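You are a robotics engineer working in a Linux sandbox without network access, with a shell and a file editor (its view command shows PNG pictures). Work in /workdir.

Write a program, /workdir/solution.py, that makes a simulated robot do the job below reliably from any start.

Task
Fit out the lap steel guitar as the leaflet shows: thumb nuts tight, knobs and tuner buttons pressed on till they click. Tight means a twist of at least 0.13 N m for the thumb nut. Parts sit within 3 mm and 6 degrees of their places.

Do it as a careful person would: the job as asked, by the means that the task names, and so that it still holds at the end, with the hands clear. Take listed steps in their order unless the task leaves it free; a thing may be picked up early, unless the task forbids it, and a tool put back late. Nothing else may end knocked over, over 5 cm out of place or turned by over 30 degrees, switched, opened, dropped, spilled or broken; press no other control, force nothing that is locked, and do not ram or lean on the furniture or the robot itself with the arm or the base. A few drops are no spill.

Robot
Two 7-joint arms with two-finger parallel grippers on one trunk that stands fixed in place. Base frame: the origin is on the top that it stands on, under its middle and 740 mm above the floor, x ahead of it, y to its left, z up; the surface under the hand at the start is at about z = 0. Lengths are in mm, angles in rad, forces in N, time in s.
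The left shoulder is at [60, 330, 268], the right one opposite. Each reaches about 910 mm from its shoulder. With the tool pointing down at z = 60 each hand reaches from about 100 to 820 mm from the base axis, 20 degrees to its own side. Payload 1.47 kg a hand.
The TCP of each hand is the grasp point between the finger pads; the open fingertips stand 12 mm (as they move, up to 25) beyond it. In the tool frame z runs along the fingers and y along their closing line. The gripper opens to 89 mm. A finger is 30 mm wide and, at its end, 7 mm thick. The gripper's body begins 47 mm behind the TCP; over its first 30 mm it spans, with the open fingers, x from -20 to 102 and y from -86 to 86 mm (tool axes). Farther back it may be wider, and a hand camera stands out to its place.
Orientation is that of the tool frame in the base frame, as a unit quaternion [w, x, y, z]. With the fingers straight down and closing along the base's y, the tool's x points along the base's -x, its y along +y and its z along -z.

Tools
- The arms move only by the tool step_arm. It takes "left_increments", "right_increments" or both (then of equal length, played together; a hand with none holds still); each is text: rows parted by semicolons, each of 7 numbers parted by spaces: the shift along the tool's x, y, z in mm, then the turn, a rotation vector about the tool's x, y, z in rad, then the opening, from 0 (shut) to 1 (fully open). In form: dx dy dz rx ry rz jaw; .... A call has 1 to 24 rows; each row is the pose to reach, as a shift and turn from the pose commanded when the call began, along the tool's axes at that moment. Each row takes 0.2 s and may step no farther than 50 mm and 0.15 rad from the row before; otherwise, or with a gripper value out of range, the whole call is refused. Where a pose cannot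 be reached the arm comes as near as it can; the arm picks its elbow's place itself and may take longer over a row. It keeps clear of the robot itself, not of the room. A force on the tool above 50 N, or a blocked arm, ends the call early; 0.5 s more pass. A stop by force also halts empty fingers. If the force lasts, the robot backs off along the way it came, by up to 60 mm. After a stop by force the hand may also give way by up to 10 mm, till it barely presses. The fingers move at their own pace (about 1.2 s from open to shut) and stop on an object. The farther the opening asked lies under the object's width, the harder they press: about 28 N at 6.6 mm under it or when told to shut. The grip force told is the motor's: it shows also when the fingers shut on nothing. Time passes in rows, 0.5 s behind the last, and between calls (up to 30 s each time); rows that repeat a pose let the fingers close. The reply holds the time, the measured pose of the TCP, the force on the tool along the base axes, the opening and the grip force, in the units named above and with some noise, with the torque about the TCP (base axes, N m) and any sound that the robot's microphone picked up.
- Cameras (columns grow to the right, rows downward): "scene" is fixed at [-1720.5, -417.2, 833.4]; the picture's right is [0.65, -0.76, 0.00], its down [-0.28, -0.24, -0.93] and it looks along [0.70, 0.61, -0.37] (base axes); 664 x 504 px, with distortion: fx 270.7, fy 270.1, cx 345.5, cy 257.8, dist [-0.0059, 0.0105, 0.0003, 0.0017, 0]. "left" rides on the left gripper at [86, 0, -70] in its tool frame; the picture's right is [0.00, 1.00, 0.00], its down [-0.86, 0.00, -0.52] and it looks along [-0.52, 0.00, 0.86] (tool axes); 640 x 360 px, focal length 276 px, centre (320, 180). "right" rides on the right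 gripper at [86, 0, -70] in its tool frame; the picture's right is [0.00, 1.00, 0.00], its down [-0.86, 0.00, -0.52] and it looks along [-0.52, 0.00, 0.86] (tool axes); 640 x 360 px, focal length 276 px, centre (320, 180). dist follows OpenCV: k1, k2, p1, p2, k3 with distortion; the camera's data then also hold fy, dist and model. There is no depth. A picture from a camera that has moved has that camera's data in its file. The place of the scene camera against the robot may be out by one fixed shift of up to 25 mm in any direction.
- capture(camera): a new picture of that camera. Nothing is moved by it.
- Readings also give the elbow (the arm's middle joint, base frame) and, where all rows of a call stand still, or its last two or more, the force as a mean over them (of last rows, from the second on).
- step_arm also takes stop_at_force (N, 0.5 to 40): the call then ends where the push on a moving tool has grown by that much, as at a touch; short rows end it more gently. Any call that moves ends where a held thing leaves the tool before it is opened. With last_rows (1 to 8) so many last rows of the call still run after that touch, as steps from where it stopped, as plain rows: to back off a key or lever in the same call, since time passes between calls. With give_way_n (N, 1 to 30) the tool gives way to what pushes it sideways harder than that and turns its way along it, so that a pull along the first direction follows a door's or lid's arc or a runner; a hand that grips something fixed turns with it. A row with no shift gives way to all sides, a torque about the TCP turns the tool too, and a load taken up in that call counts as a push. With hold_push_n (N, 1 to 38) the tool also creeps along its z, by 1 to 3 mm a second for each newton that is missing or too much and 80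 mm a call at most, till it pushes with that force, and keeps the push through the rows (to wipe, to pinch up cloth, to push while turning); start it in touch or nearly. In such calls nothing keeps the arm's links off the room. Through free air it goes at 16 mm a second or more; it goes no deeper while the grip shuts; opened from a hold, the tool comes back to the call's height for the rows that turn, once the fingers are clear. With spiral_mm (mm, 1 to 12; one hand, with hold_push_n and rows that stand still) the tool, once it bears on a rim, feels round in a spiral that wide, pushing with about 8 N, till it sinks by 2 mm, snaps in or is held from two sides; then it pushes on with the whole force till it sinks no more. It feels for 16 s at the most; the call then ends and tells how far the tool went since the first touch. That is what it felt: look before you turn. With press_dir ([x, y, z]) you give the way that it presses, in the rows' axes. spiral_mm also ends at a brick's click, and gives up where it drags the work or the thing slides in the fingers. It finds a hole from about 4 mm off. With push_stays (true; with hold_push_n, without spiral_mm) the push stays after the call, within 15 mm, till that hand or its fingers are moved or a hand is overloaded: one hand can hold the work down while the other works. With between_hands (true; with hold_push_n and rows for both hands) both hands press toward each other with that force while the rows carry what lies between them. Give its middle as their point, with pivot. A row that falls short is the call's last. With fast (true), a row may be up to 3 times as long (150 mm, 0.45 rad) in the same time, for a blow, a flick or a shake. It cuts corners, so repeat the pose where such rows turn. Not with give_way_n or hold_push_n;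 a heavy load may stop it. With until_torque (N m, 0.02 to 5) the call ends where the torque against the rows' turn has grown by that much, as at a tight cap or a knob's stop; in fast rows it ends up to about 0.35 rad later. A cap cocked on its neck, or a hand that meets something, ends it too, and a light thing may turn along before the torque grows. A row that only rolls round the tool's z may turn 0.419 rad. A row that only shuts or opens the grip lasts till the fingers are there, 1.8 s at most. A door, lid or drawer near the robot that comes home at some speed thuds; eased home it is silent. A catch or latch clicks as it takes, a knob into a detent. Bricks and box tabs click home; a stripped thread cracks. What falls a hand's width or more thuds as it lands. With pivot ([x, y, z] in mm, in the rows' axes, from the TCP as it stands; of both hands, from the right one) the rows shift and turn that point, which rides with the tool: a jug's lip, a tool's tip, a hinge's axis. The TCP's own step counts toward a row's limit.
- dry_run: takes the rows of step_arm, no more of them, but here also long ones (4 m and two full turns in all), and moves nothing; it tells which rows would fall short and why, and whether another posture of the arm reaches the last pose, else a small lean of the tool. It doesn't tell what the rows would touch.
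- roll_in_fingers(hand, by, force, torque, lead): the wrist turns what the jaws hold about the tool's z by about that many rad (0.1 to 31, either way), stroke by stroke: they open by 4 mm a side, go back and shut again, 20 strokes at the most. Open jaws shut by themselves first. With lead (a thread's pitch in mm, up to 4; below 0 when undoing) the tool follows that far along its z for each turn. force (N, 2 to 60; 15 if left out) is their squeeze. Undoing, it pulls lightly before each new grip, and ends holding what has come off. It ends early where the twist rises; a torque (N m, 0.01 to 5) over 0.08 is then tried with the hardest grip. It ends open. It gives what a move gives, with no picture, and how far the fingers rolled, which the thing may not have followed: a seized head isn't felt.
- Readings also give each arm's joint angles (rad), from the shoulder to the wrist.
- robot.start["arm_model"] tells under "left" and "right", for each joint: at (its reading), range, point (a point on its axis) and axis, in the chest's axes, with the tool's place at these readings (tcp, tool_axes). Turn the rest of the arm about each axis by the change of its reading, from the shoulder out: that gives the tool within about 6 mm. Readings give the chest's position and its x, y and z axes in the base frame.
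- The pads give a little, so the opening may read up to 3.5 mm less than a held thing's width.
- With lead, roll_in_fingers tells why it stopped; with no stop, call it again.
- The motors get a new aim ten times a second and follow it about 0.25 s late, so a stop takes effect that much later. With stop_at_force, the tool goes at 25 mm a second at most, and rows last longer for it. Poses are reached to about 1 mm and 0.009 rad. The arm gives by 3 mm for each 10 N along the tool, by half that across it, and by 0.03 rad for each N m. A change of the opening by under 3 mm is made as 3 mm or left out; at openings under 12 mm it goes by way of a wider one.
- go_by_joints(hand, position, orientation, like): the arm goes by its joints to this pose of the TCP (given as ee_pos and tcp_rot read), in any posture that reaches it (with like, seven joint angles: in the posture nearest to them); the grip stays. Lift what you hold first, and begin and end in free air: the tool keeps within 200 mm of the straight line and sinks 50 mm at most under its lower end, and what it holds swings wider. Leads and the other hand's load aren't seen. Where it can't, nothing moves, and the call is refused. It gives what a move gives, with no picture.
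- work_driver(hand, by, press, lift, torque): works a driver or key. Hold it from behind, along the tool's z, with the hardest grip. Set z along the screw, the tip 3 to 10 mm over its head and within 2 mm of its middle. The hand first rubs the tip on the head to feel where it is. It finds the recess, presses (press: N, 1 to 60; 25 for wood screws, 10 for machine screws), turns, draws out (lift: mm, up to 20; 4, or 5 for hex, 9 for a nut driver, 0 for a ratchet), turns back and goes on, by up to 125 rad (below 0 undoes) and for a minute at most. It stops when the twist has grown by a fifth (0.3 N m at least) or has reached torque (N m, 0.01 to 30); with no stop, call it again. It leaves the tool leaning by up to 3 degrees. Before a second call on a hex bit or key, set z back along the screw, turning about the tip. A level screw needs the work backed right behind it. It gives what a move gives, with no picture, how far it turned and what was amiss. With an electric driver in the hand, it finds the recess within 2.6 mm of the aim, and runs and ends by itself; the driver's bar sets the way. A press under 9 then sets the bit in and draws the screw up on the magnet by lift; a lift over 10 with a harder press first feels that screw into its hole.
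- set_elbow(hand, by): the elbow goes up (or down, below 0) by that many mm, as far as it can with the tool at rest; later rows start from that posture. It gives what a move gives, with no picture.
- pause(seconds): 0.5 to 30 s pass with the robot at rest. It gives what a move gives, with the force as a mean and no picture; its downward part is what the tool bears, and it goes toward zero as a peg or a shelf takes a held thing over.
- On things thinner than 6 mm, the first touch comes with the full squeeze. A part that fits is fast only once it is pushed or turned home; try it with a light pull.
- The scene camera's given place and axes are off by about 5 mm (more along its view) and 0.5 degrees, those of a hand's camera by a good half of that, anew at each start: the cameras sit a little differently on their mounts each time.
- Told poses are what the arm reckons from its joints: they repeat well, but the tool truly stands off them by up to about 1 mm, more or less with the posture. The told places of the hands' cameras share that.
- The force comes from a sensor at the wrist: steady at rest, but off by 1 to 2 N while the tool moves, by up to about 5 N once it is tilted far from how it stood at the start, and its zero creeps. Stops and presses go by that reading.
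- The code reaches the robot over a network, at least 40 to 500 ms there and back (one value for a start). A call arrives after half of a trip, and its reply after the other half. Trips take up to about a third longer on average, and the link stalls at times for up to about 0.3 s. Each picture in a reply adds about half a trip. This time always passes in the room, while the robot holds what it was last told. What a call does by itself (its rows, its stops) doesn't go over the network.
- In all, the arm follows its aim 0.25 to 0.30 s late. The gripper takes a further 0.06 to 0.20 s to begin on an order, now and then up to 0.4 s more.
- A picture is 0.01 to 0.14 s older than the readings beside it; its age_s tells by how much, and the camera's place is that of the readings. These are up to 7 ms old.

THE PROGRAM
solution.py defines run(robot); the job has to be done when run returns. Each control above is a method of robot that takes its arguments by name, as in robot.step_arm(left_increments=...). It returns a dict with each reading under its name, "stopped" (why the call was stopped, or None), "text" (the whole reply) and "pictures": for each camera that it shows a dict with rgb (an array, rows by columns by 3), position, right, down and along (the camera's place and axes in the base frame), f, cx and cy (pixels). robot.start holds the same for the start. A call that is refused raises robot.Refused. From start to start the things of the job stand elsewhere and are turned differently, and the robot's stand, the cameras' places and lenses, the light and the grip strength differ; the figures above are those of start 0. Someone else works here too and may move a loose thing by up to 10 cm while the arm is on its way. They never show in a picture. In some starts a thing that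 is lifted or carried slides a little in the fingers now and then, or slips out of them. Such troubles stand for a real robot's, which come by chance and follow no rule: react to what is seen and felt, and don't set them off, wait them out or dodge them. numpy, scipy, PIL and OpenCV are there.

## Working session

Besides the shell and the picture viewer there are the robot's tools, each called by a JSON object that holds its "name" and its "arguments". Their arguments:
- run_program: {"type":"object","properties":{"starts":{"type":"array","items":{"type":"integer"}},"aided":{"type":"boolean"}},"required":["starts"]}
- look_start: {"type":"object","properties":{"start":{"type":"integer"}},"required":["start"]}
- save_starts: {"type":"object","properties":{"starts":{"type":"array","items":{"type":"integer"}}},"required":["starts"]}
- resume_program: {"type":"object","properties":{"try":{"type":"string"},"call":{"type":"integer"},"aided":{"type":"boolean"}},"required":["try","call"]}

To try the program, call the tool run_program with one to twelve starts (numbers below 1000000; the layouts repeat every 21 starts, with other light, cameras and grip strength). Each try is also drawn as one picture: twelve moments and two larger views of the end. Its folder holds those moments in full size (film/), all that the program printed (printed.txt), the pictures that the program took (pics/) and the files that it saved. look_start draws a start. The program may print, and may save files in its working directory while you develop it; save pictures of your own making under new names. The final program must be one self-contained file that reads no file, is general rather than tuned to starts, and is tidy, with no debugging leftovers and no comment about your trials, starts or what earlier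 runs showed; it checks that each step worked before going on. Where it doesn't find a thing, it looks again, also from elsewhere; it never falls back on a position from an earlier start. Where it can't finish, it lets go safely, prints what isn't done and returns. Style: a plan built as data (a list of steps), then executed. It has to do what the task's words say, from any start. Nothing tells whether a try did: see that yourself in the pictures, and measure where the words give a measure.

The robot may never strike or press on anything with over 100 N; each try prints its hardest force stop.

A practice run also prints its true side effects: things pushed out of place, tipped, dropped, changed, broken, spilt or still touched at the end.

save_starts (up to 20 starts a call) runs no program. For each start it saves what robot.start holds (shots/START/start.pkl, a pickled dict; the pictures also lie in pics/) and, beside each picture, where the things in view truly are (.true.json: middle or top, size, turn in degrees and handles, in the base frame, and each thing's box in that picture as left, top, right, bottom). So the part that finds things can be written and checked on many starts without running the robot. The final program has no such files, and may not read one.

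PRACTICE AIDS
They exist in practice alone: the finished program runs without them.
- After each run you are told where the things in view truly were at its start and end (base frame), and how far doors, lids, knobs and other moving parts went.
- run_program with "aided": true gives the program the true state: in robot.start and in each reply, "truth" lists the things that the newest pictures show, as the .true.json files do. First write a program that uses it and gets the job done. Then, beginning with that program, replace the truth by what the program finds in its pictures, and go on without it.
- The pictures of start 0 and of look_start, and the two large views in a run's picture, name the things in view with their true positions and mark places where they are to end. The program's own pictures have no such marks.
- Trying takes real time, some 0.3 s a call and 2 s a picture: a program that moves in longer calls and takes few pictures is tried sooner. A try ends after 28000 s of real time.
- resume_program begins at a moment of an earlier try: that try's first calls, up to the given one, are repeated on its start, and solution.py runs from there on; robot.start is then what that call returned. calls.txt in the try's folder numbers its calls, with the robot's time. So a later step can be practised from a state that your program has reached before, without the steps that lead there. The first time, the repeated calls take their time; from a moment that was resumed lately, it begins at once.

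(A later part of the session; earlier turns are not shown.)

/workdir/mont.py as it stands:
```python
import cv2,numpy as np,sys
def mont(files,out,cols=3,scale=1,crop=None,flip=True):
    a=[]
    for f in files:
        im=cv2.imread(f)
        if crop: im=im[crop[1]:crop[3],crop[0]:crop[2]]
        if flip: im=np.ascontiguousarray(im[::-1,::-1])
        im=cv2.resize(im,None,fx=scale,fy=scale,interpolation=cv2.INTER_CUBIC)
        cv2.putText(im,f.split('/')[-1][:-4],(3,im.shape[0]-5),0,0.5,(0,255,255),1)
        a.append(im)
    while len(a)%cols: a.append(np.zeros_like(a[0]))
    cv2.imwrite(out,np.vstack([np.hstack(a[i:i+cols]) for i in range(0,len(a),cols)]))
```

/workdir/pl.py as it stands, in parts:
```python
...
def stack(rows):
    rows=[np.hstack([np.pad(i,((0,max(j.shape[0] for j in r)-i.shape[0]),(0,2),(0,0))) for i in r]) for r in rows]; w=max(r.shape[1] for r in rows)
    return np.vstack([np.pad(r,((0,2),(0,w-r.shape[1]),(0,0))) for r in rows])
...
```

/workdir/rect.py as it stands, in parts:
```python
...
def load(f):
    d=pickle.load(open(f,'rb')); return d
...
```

View /workdir/v/a.png

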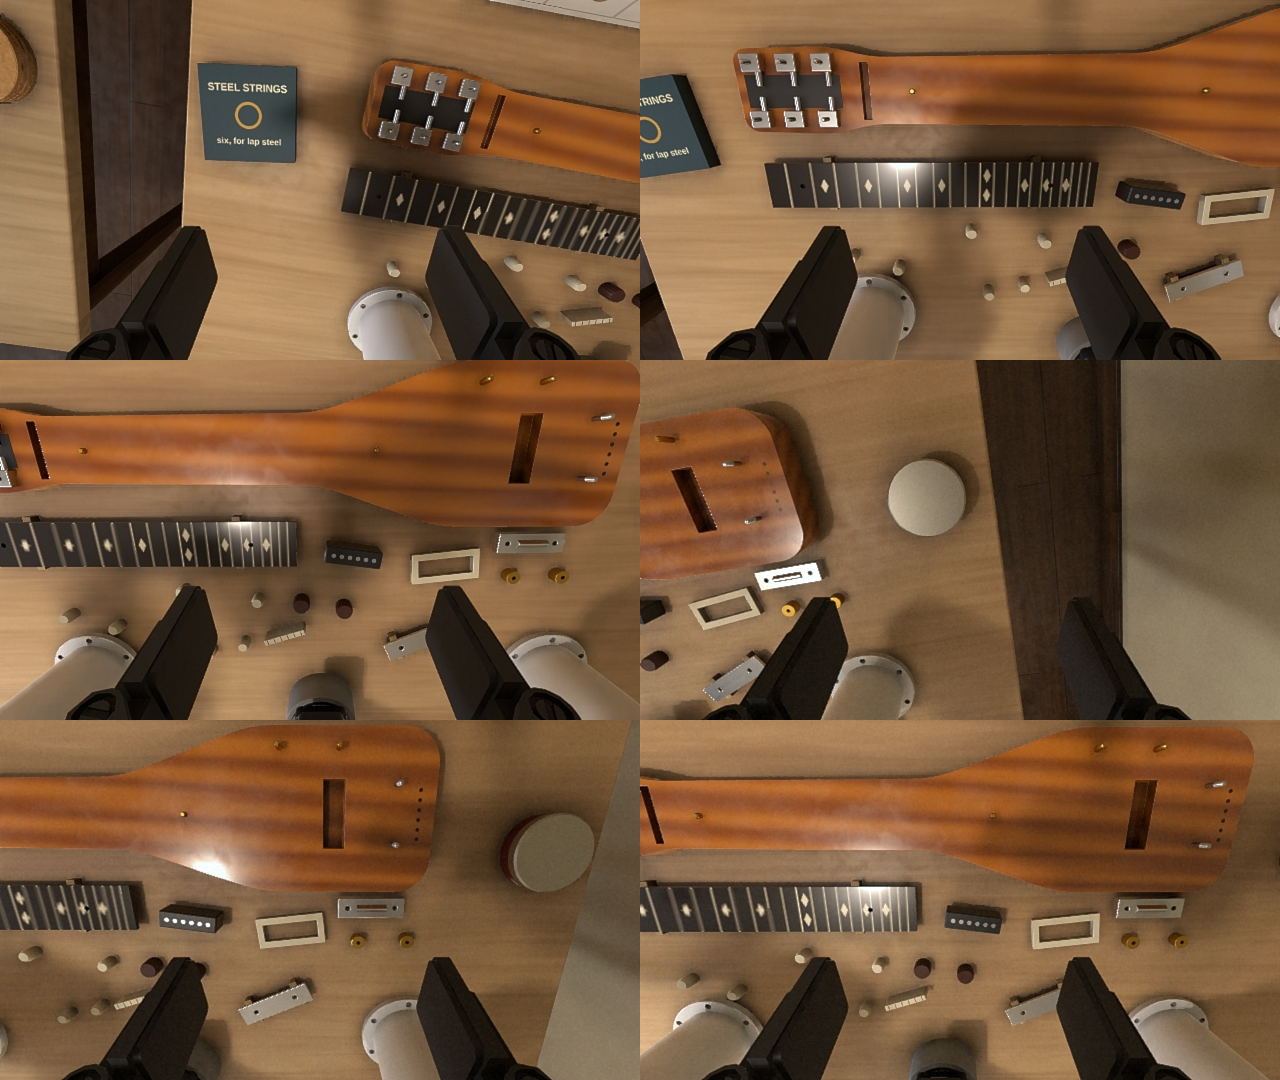

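```bash
cd /workdir; cat geo1.py | head -40; python - <<'E'
from mont import mont
mont([f'runs/012_start0/{n}{k}.png' for n in ['bar','pick','sur','but'] for k in (0,1,2)],'v/a.png',3,0.72,flip=False)
mont([f'runs/020_start0/{n}{k}.png' for n in ['bri','plate','nut','knob'] for k in (0,1,2)],'v/b.png',3,0.72,flip=False)
E
ls runs/020_start0 runs/019_start0 runs/011_start0 | tr '\n' ' '
```

```text
from edge0 import *
import sys,glob
np.set_printoptions(suppress=True,precision=2,linewidth=170)
G=dict(zt=40,hy=-365,hs=10,hr=2.2,sy=-340,sx=31,sr=3,py=-275,pw=23.2,pl=71.2,kx=64,k1=-220,k2=-280,kr=3,d1=195,d2=-115,dr=3,ny=245,nw=9,nl=59,b0=272,b1=372,bw=34,ty=320,ts=36,tx=28,tw=20,tl=17,tz=50,tr=2.6,tt=60,st=60,kt=55,dt=45.5,tip=2)
def body(g):
    z=g['zt'];E=[ring(g['hs']*(i-2.5),g['hy'],z,g['hr'],8) for i in range(6)]
    E+=[frame(0,g['py'],z,g['pl'],g['pw'],(30,10)),frame(0,g['ny'],z,g['nl'],g['nw'],(26,4))]
    E+=[line([-15,y,z],[15,y,z],n=14) for y in(g['b0'],g['b1'])]+[line([-50,-380,z],[50,-380,z],n=30)]
    for s in(-1,1):
        E.append(barrel(s*g['sx'],g['sy'],z+6,56,g['sr'],4))
        for j in(-1,0,1):
            E.append(frame(s*g['tx'],g['ty']+j*g['ts'],g['tz'],g['tl'],g['tw'],(7,8))); E.append(barrel(s*g['tx'],g['ty']+j*g['ts'],52,57,g['tr']))
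    for y in('k1','k2'): E+=[barrel(g['kx'],g[y],z+4,52,g['kr'],4),ring(g['kx'],g[y],g['kt'],g['tip'],8)]
    for y in('d1','d2'): E+=[ring(0,g[y],z,g['dr'],10,1),ring(0,g[y],g['dt'],g['tip'],8)]
    return np.vstack(E)
K=list(G)
views=[V(f) for f in sorted(glob.glob('runs/004_start0/body*.pkl'))+glob.glob('data/0/cal*.pkl')]
def world(x):
    E=body(dict(zip(K,x[16:]))); E[:,:2]+=[372,55]; return E
def cam(v,x):
    o=0 if v.side=='left' else 8
    return (*v.cam(x[o:o+6]),v.f*(1+x[o+6]),x[o+7])
x=np.r_[np.zeros(16),[G[k] for k in K]]
m=[4,4,6,.008,.008,.008,1e-6,1e-6]
x=solve(views,world,cam,x,m*2+[1e-3]*len(K),[10,8,6,5,4,3,3],verbose=True); print(x[:16])
x=solve(views,world,cam,x,m*2+[2]*len(K),[3,3,2,2,1.5,1.5,1.5],verbose=True); print(x[:16]*np.tile([1,1,1,57.3,57.3,57.3,100,100],2)); print({k:round(float(v),2) for k,v in zip(K,x[16:])})
m[6:]=[.02,.02]
x=solve(views,world,cam,x,m*2+[2]*len(K),[2,2,1.5,1.5,1.5],verbose=True); print(x[:16]*np.tile([1,1,1,57.3,57.3,57.3,100,100],2)); print({k:round(float(v),2) for k,v in zip(K,x[16:])})
np.save('geo1.npy',x)
ims=[draw(v,world(x),*cam(v,x))[200:800,510:1410] for v in views if v.name.split('/')[-1][:-4] in('bodyL0_0','bodyL1_2','bodyR1_0','bodyR2_2')]
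cv2.imwrite('v/a.png',np.vstack([np.hstack(ims[:2]),np.hstack(ims[2:])]))
runs/011_start0: calls.txt f0.pkl f0.png f1.pkl f1.png f2.pkl f2.png f3.pkl f3.png f4.pkl f4.png f5.pkl f5.png film film.png pics printed.txt solution.py  runs/019_start0: b10.pkl b10.png b11.pkl b11.png b12.pkl b12.png b14.pkl b14.png b30.pkl b30.png b31.pkl b31.png b34.pkl b34.png bri0.pkl bri0.png bri1.pkl bri1.png bri2.pkl bri2.png bri4.pkl bri4.png calls.txt film film.png knob0.pkl knob0.png knob1.pkl knob1.png knob2.pkl knob2.png knob4.pkl knob4.png n10.pkl n10.png n11.pkl n11.png n14.pkl n14.png nut0.pkl nut0.png nut1.pkl nut1.png nut2.pkl nut2.png nut4.pkl nut4.png nutr0.pkl nutr0.png nutr1.pkl nutr1.png nutr2.pkl nutr2.png pics plate0.pkl plate0.png plate1.pkl plate1.png plate2.pkl plate2.png plate4.pkl plate4.png printed.txt solution.py  runs/020_start0: bri0.pkl bri0.png bri1.pkl bri1.png bri2.pkl bri2.png bri4.pkl bri4.png calls.txt film film.png knob0.pkl knob0.png knob1.pkl knob1.png knob2.pkl knob2.png knob4.pkl knob4.png n10.pkl n10.png n11.pkl n11.png n14.pkl n14.png n20.pkl n20.png n21.pkl n21.png n24.pkl n24.png nut0.pkl nut0.png nut1.pkl nut1.png nut2.pkl nut2.png nut20.pkl nut20.png nut21.pkl nut21.png nut22.pkl nut22.png nut24.pkl nut24.png nut2r0.pkl nut2r0.png nut2r1.pkl nut2r1.png nut2r2.pkl nut2r2.png nut4.pkl nut4.png nutr0.pkl nutr0.png nutr1.pkl nutr1.png pics plate0.pkl plate0.png plate1.pkl plate1.png plate2.pkl plate2.png plate4.pkl plate4.png printed.txt solution.py 
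```

View /workdir/v/a.png

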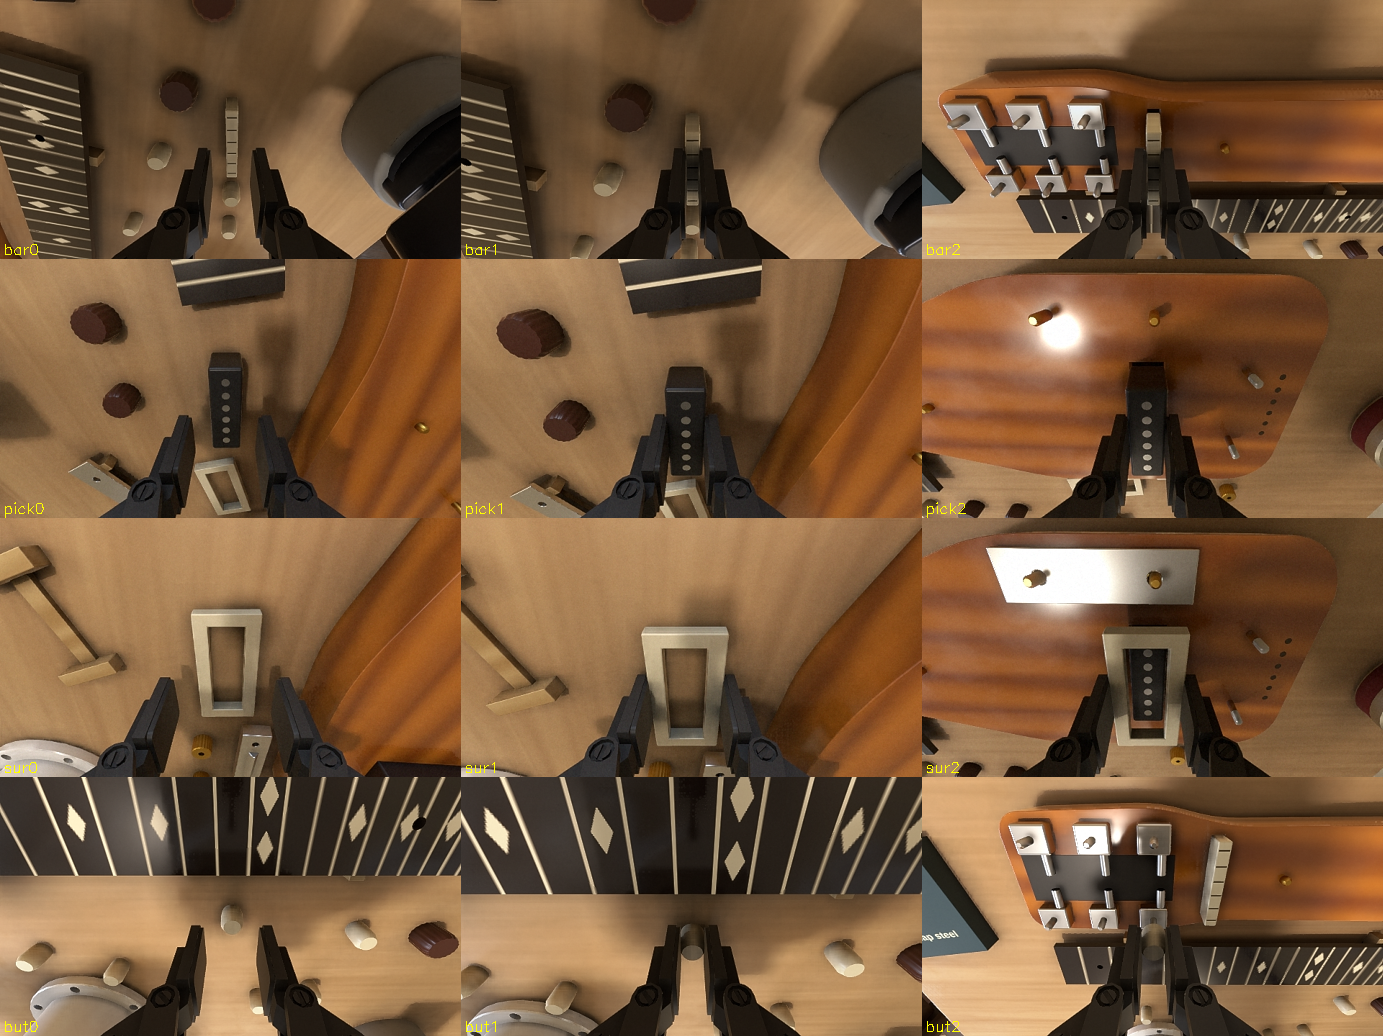

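View /workdir/v/b.png

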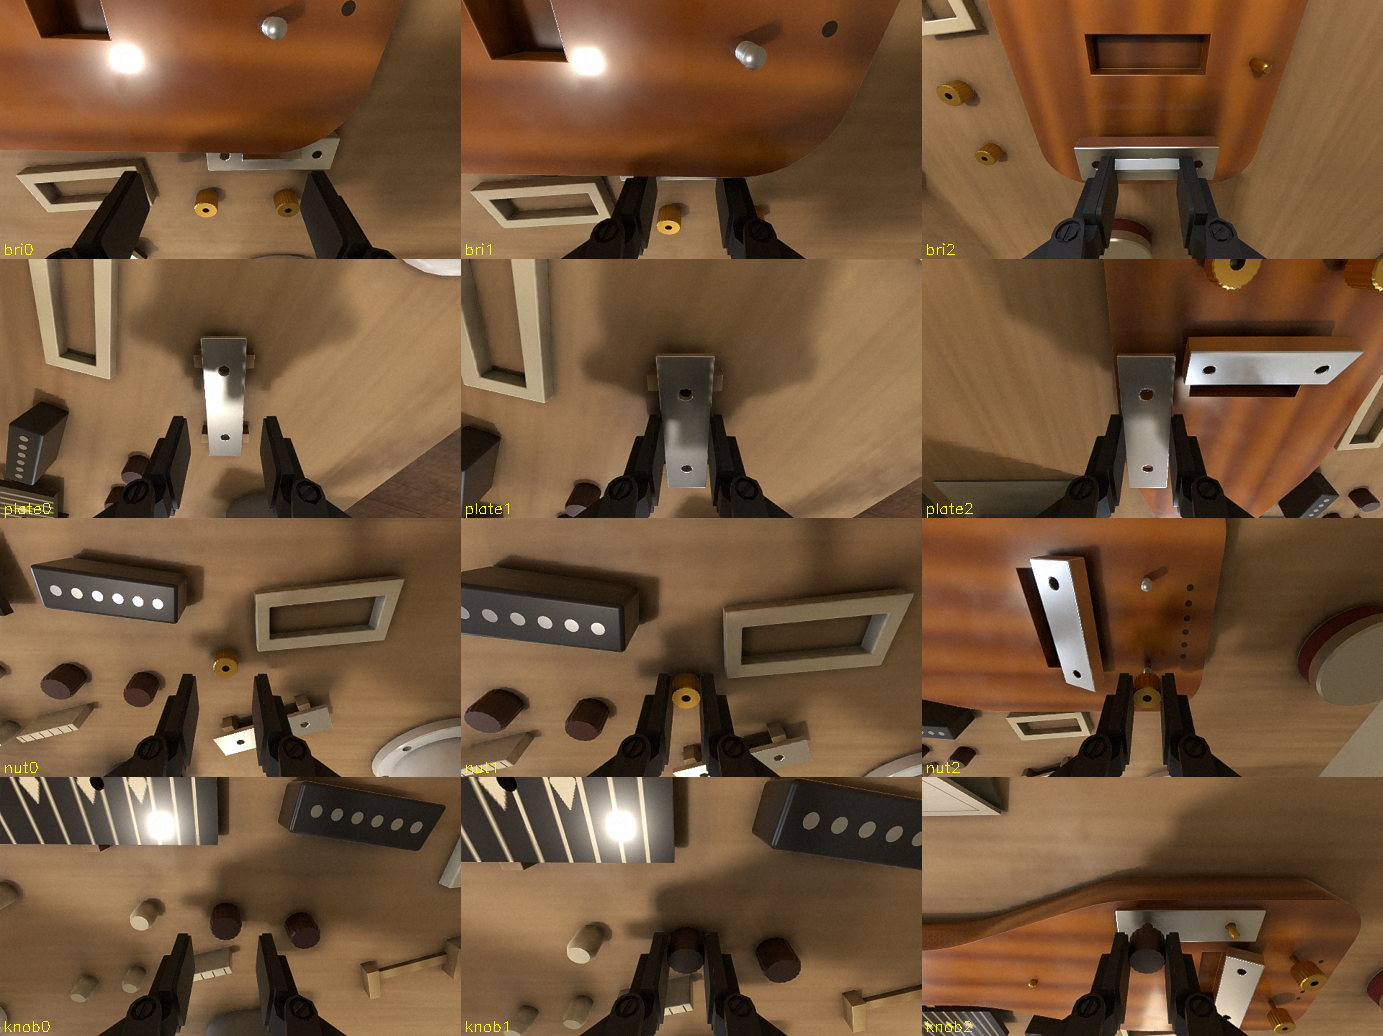

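```bash
cd /workdir; cat > zoom.py <<'E'
import pickle,numpy as np,cv2
def crop(f,name,size=110,S=4,k=0,P=None):
    d=pickle.load(open(f,'rb')); pic=d['pic']; R=np.array([pic['right'],pic['down'],pic['along']]).T
    T=[t for t in d['truth'] if t['name']==name]; T.sort(key=lambda t:np.linalg.norm(np.array(t['centre'])-d['p']))
    D=(np.array(T[k]['centre'] if P is None else P)-pic['position'])@R; u=D[:2]/D[2]*pic['f']+[320,180]
    im=cv2.getRectSubPix(pic['rgb'][:,:,::-1].copy(),(size,size),(round(u[0])+.5,round(u[1])+.5))
    im=(255*(im/max(im.max(),1))**.7).astype('u1')
    return cv2.resize(im,None,fx=S,fy=S,interpolation=cv2.INTER_CUBIC)
E
python - <<'E'
from zoom import *
from pl import stack
a='runs/012_start0/';b='runs/020_start0/';c='runs/019_start0/'
r1=[crop(a+'but0.pkl','tuner button',70,4),crop(a+'but1.pkl','tuner button',70,4),crop(a+'but2.pkl','tuner button',70,4),crop(a+'but1.pkl','tuner button',70,4,2),crop(a+'bar1.pkl','tuner button',70,4,0)]
r2=[crop(b+'knob0.pkl','control knob',70,4),crop(b+'knob1.pkl','control knob',70,4),crop(b+'nut1.pkl','control knob',70,4),crop(b+'nut0.pkl','thumb nut',70,4),crop(b+'nut1.pkl','thumb nut',70,4)]
r3=[crop(a+'bar0.pkl','bone nut bar',140,2.5),crop(a+'but2.pkl','bone nut bar',140,2.5),crop(a+'bri0.pkl','bridge',140,2.5),crop(c+'nut2.pkl','bridge',140,2.5)]
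cv2.imwrite('v/a.png',stack([r1,r2,r3]))
E
```

```text
(no output)
```

View /workdir/v/a.png

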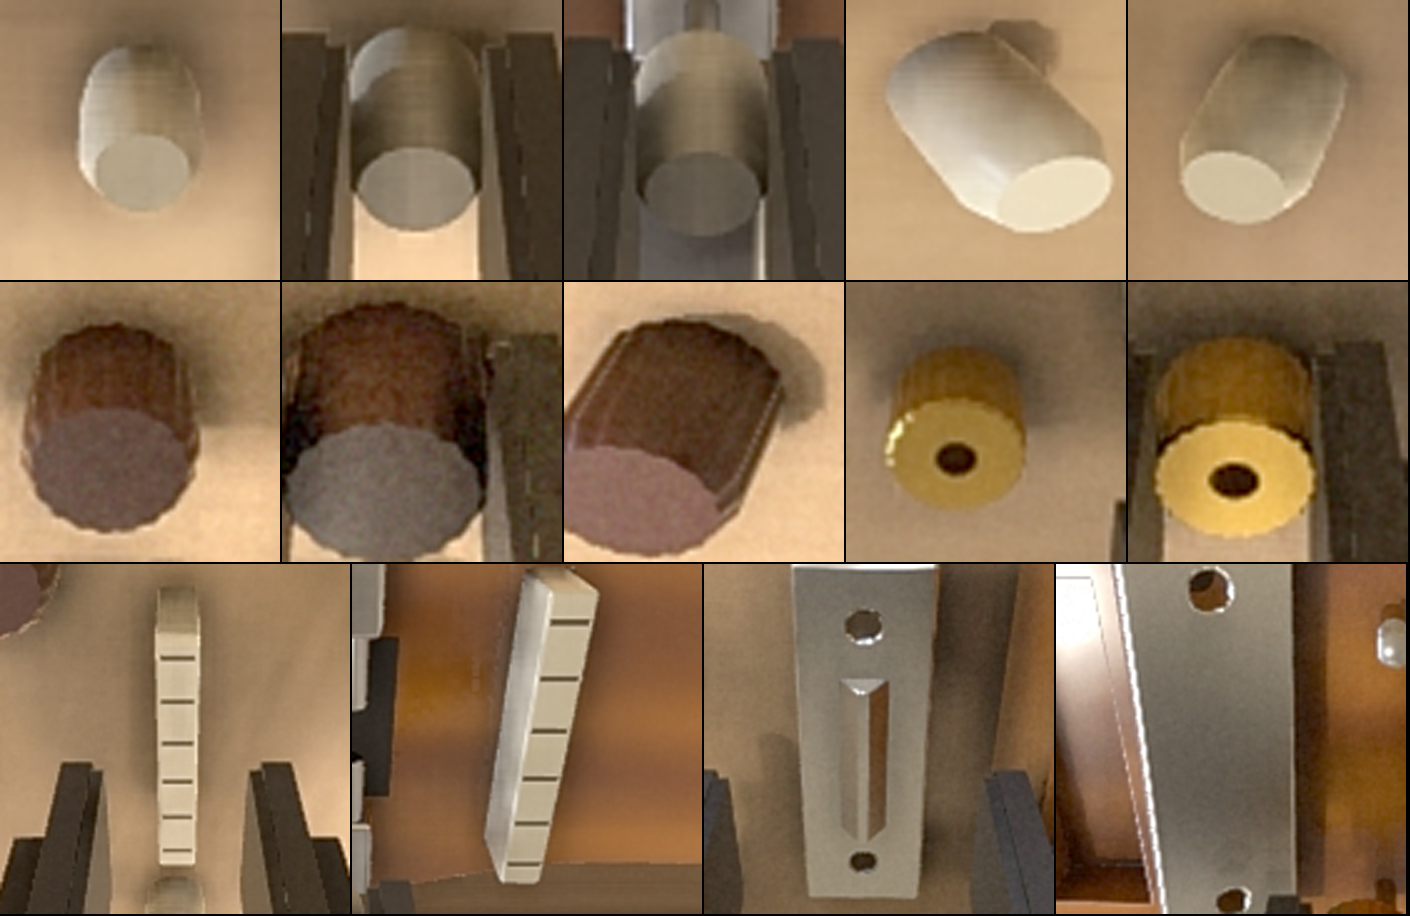

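```bash
cd /workdir; ls runs/012_start0/pics | wc -l; head -c 1800 runs/020_start0/calls.txt; echo; grep -n "touch\|push\|roll" runs/020_start0/printed.txt | cut -c1-330 | head -40; python - <<'E'
import pickle,glob,numpy as np
from lib0 import *
np.set_printoptions(precision=5)
d=pickle.load(open('runs/012_start0/but2.pkl','rb')); p=d['pic']; print(p['position'],p['right'],p['down'],p['along'],p['f'],p['cx'],p['cy'],d['p'],d['q'])
np.set_printoptions(precision=2)
for s in (0,1,2,3):
  for side in 'LR':
    O=[];A=[]
    for f in sorted(glob.glob(f'data/{s}/*{side}?.pkl'))+(glob.glob('runs/012_start0/*.pkl') if s==0 else []):
        d=pickle.load(open(f,'rb')); p=d['pic']
        if d['side'][0].upper()!=side: continue
        O.append(np.array(p['position'])-d['p']-d['R']@[86,0,-70]); A.append(Rot.from_matrix(d['R'].T@np.array([p['right'],p['down'],p['along']]).T).as_euler('ZYX',degrees=True))
    print(s,side,len(O),np.mean(O,0),np.std(O,0),np.mean(A,0),np.std(A,0))
st=pickle.load(open('shots/5/start.pkl','rb')); print(st.keys()); print(st['arm_model']['left']); print(st['text'][:1500])
E
```

```text
86
1 3.6 s go_by_joints
2 7.5 s go_by_joints
3 9.8 s go_by_joints
4 10.3 s dry_run
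5 12.2 s step_arm
6 12.6 s capture
7 14.8 s step_arm
8 17.7 s step_arm
9 18.1 s capture
10 20.4 s step_arm
11 23.3 s go_by_joints
12 24.8 s step_arm
13 25.1 s capture
14 26.7 s step_arm
15 44.2 s step_arm
16 46.5 s step_arm
17 47.7 s step_arm
18 48.1 s capture
19 50.9 s go_by_joints
20 51.3 s dry_run
21 53.2 s step_arm
22 53.6 s capture
23 56.1 s step_arm
24 57.6 s step_arm
25 58.0 s capture
26 60.5 s step_arm
27 62.3 s go_by_joints
28 63.8 s step_arm
29 66.3 s step_arm
30 67.8 s step_arm
31 69.4 s step_arm
32 69.8 s capture
33 71.8 s go_by_joints
34 72.2 s dry_run
35 74.1 s step_arm
36 74.6 s capture
37 77.4 s step_arm
38 79.2 s step_arm
39 79.6 s capture
40 82.1 s step_arm
41 84.1 s go_by_joints
42 85.6 s step_arm
43 86.0 s capture
44 88.0 s step_arm
45 149.8 s roll_in_fingers
46 150.1 s capture
47 228.4 s roll_in_fingers
48 228.7 s capture
49 230.4 s step_arm
50 232.0 s step_arm
51 232.4 s capture
52 236.2 s go_by_joints
53 236.6 s dry_run
54 238.5 s step_arm
55 238.9 s capture
56 241.2 s step_arm
57 242.7 s step_arm
58 243.1 s capture
59 245.6 s step_arm
60 247.6 s go_by_joints
61 249.1 s step_arm
62 251.7 s step_arm
63 253.4 s step_arm
64 255.0 s step_arm
65 255.3 s capture
66 257.1 s go_by_joints
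67 257.4 s dry_run
68 259.3 s step_arm
69 259.7 s capture
70 262.2 s step_arm
71 263.9 s step_arm
72 264.3 s capture
73 266.7 s step_arm
74 269.0 s go_by_joints
75 270.6 s step_arm
76 271.0 s capture
77 273.0 s step_arm
78 334.5 s roll_in_fingers
79 334.8 s capture
80 394.5 s roll_in_fingers
81 394.9 s capture
82 438.4 s roll_in_fingers
83 438.8 s capture
84 440.5 s step_arm
85 441.8 s step_arm
86 442.1 s capture
87 446.5 s go_by_joints
88 446.9 s dry_run
89 449.2 s step_arm
90 449.6 s capture
3:bri touch bottom=79.7 t 26.7 p [ 372.1 -281.7   96.6] F [-0.5  0.4  0.5] Tz 0.01 op 38.1 | stops so far: 1, the hardest at 50 N | stopped in row 3 (right hand): touch
4:bri spiral bottom=79.6 t 44.2 p [ 374.  -281.6   96.5] F [-3.7  1.1  8.4] Tz 0.02 op 38.1 | the right tool went since the first touch: [0.9, -0.3, 0.0] | stops so far: 1, the hardest at 50 N
9:n1 down -0.4 t 66.3 p [195.6 -97.2  29.7] F [-0.3  0.4  0.6] Tz 0.03 op 16.8 | stops so far: 1, the hardest at 50 N | stopped in row 8 (right hand): touch
14:nut touch bottom=58.3 t 88.0 p [ 341.9 -281.8   90.3] F [0.  0.6 0.1] Tz -0.12 op 16.8 | stops so far: 1, the hardest at 50 N | stopped in row 5 (right hand): touch
15:nut roll t 149.8 p [ 342.1 -282.1   88.4] F [-0.1  0.6  0. ] Tz 0.0 op 25.9 | stops so far: 1, the hardest at 50 N | fingers rolled: 19.024 | strokes: 7
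16:nut roll t 228.4 p [ 341.9 -282.3   85.3] F [-0.3  0.4 -0.4] Tz 0.01 op 25.9 | stops so far: 1, the hardest at 50 N | fingers rolled: 18.099 | strokes: 8 | stopped: the twist at the wrist rose to the torque asked for
21:n2 down -0.1 t 251.7 p [196.9 -99.3  30. ] F [-0.5  0.2  0.4] Tz 0.02 op 17.9 | stops so far: 1, the hardest at 50 N | stopped in row 9 (right hand): touch
26:nut2 touch bottom=58.7 t 273.0 p [ 402.7 -282.3   89.7] F [-0.7  0.1  0.1] Tz 0.02 op 16.8 | stops so far: 1, the hardest at 50 N | stopped in row 5 (right hand): touch
27:nut2 roll t 334.5 p [ 402.9 -282.    86.5] F [-0.1  0.4  0. ] Tz 0.01 op 25.9 | stops so far: 1, the hardest at 50 N | fingers rolled: 18.326 | strokes: 7
28:nut2 roll t 394.5 p [ 402.8 -282.1   83.2] F [-0.3  0.6  0. ] Tz 0.01 op 25.9 | stops so far: 1, the hardest at 50 N | fingers rolled: 15.708 | strokes: 6
29:nut2 roll t 438.4 p [ 403.  -282.    81.6] F [-0.1  0.8  0. ] Tz 0.01 op 25.9 | stops so far: 1, the hardest at 50 N | fingers rolled: 6.336 | strokes: 5 | stopped: the twist at the wrist rose to the torque asked for
34:plate touch bottom=28.0 t 465.9 p [ 436.5 -192.5   65.2] F [0.  0.7 0.4] Tz 0.0 op 28.0 | stops so far: 1, the hardest at 50 N | stopped in row 15 (right hand): touch
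39:knob touch bottom=45.6 t 488.5 p [ 436.1 -161.9   78.5] F [-0.2  0.3  0.8] Tz 0.01 op 22.7 | stops so far: 1, the hardest at 50 N | stopped in row 11 (right hand): touch
40:knob top=63.7 t 495.2 p [ 436.  -161.8   88.7] F [-0.3  0.8  0.6] Tz 0.01 op 0.0 | stops so far: 1, the hardest at 50 N | stopped in row 6 (right hand): touch
41:knob push top=63.7 t 496.5 p [ 435.9 -161.5   88.7] F [0.3 0.4 3.3] Tz 0.01 op 0.0 | stops so far: 1, the hardest at 50 N
43:knob push top=63.6 t 497.8 p [ 436.1 -161.5   88.6] F [-1.9  0.   7.7] Tz 0.01 op 0.0 | stops so far: 1, the hardest at 50 N
45:knob push top=63.5 t 499.1 p [ 436.3 -161.5   88.5] F [-3.6 -2.  12.3] Tz 0.0 op 0.0 | stops so far: 1, the hardest at 50 N
47:knob push top=63.4 t 500.4 p [ 436.2 -161.5   88.4] F [-5.1 -2.2 17.9] Tz 0.0 op 0.0 | stops so far: 1, the hardest at 50 N
49:knob push top=63.3 t 501.7 p [ 436.  -161.5   88.3] F [-2.9 -2.2 19.9] Tz 0.01 op 0.0 | stops so far: 1, the hardest at 50 N
51:knob push top=62.3 t 503.0 p [ 435.9 -161.7   87.3] F [-4.  -3.1 22.6] Tz 0.03 op 0.0 | heard: snap | stops so far: 1, the hardest at 50 N
[429.1 340.6 169.4] [ 0.0023 -1.     -0.0009] [-0.8555 -0.0024  0.5178] [-0.5178 -0.0004 -0.8555] 276.4 320.0 180.0 [343.4 339.8  98.3] [-0.035 -0.422  0.     2.862 -0.003  0.703 -0.03 ]
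0 L 16 [-0.47  0.59  1.18] [0.22 0.32 0.19] [ 90.05   0.06 -31.08] [0.13 0.07 0.06]
0 R 36 [ 0.01 -0.33 -0.55] [0.3  0.26 0.22] [ 90.01   0.03 -31.12] [0.04 0.07 0.07]
1 L 6 [0.95 0.41 0.97] [0.17 0.22 0.13] [ 89.95   0.04 -31.2 ] [0.05 0.03 0.04]
1 R 6 [ 0.18  0.13 -0.49] [0.32 0.29 0.24] [ 89.97  -0.02 -31.19] [0.06 0.06 0.08]
2 L 6 [-0.37 -0.42  0.86] [0.19 0.24 0.17] [ 90.03   0.02 -31.17] [0.04 0.02 0.02]
2 R 6 [ 0.17 -0.5  -0.52] [0.2  0.67 0.4 ] [ 90.03  -0.09 -31.18] [0.03 0.2  0.03]
3 L 6 [ 1.16 -0.44  1.19] [0.25 0.27 0.2 ] [ 90.    -0.02 -31.15] [0.07 0.05 0.09]
3 R 6 [ 0.47  0.22 -0.59] [0.17 0.27 0.12] [ 90.08  -0.06 -31.16] [0.05 0.05 0.08]
dict_keys(['stopped', 'text', 'time', 'left_ee_pos', 'left_tcp_rot', 'left_wrist_force', 'left_ft_torque', 'left_opening', 'left_grip_force', 'left_joint angles', 'left_elbow', 'right_ee_pos', 'right_tcp_rot', 'right_wrist_force', 'right_ft_torque', 'right_opening', 'right_grip_force', 'right_joint angles', 'right_elbow', 'chest position', 'chest axes', 'pictures', 'arm_model'])
{'at': [1.09345, -0.62413, -0.44436, 2.2122, -0.25429, 1.50796, -2.4007], 'range': [[-3.05433, 3.05433], [-2.02458, 2.05949], [-3.05433, 3.05433], [-0.05236, 3.15905], [-3.05433, 3.05433], [-1.65806, 3.10669], [-3.05433, 3.05433]], 'point': [[60.0, 330.0, 0.0], [60.0, 330.0, 0.0], [-18.7, 482.1, 237.8], [19.1, 458.3, 265.5], [287.9, 238.7, 318.8], [287.9, 238.7, 318.8], [343.9, 187.4, 221.8]], 'axis': [[0.0, 0.0, -1.0], [0.8882, 0.4594, 0.0], [0.2684, -0.5191, -0.8115], [0.6418, 0.7246, -0.2512], [-0.7362, 0.6738, 0.0628], [0.6752, 0.7377, -0.0002], [0.0001, 0.0001, 1.0]], 'slides': [False, False, False, False, False, False, False], 'tcp': [343.9, 187.4, 72.0], 'tool_axes': [[-1.0, 0.0003, 0.0001], [0.0003, 1.0, -0.0001], [-0.0001, -0.0001, -1.0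]]}
time: 0.0
left_ee_pos: [344.1, 187.5, 339.9]
left_tcp_rot: [0.0, 0.0, 1.0, 0.0]
left_wrist_force: [0.0, 0.0, 0.0]
left_ft_torque: [0.0, 0.0, 0.0]
left_opening: 88.9
left_grip_force: 0.0
left_joint angles: [1.094, -0.625, -0.445, 2.213, -0.255, 1.508, -2.4]
left_elbow: [19.1, 457.8, 534.1]
right_ee_pos: [378.9, -96.8, 308.4]
right_tcp_rot: [0.0, 0.0, 1.0, 0.0]
right_wrist_force: [0.0, 0.0, 0.0]
right_ft_torque: [0.0, 0.0, 0.0]
right_opening: 88.9
right_grip_force: 0.1
right_joint angles: [0.841, -0.29, -0.182, 2.101, -0.052, 1.326, -2.463]
right_elbow: [44.0, -361.9, 564.0]
chest position: [-0.1, -0.1, 268.1]
chest axes: [[1.0, 0.0, 0.0], [0.0, 1.0, 0.0], [0.0, 0.0, 1.0]]
```

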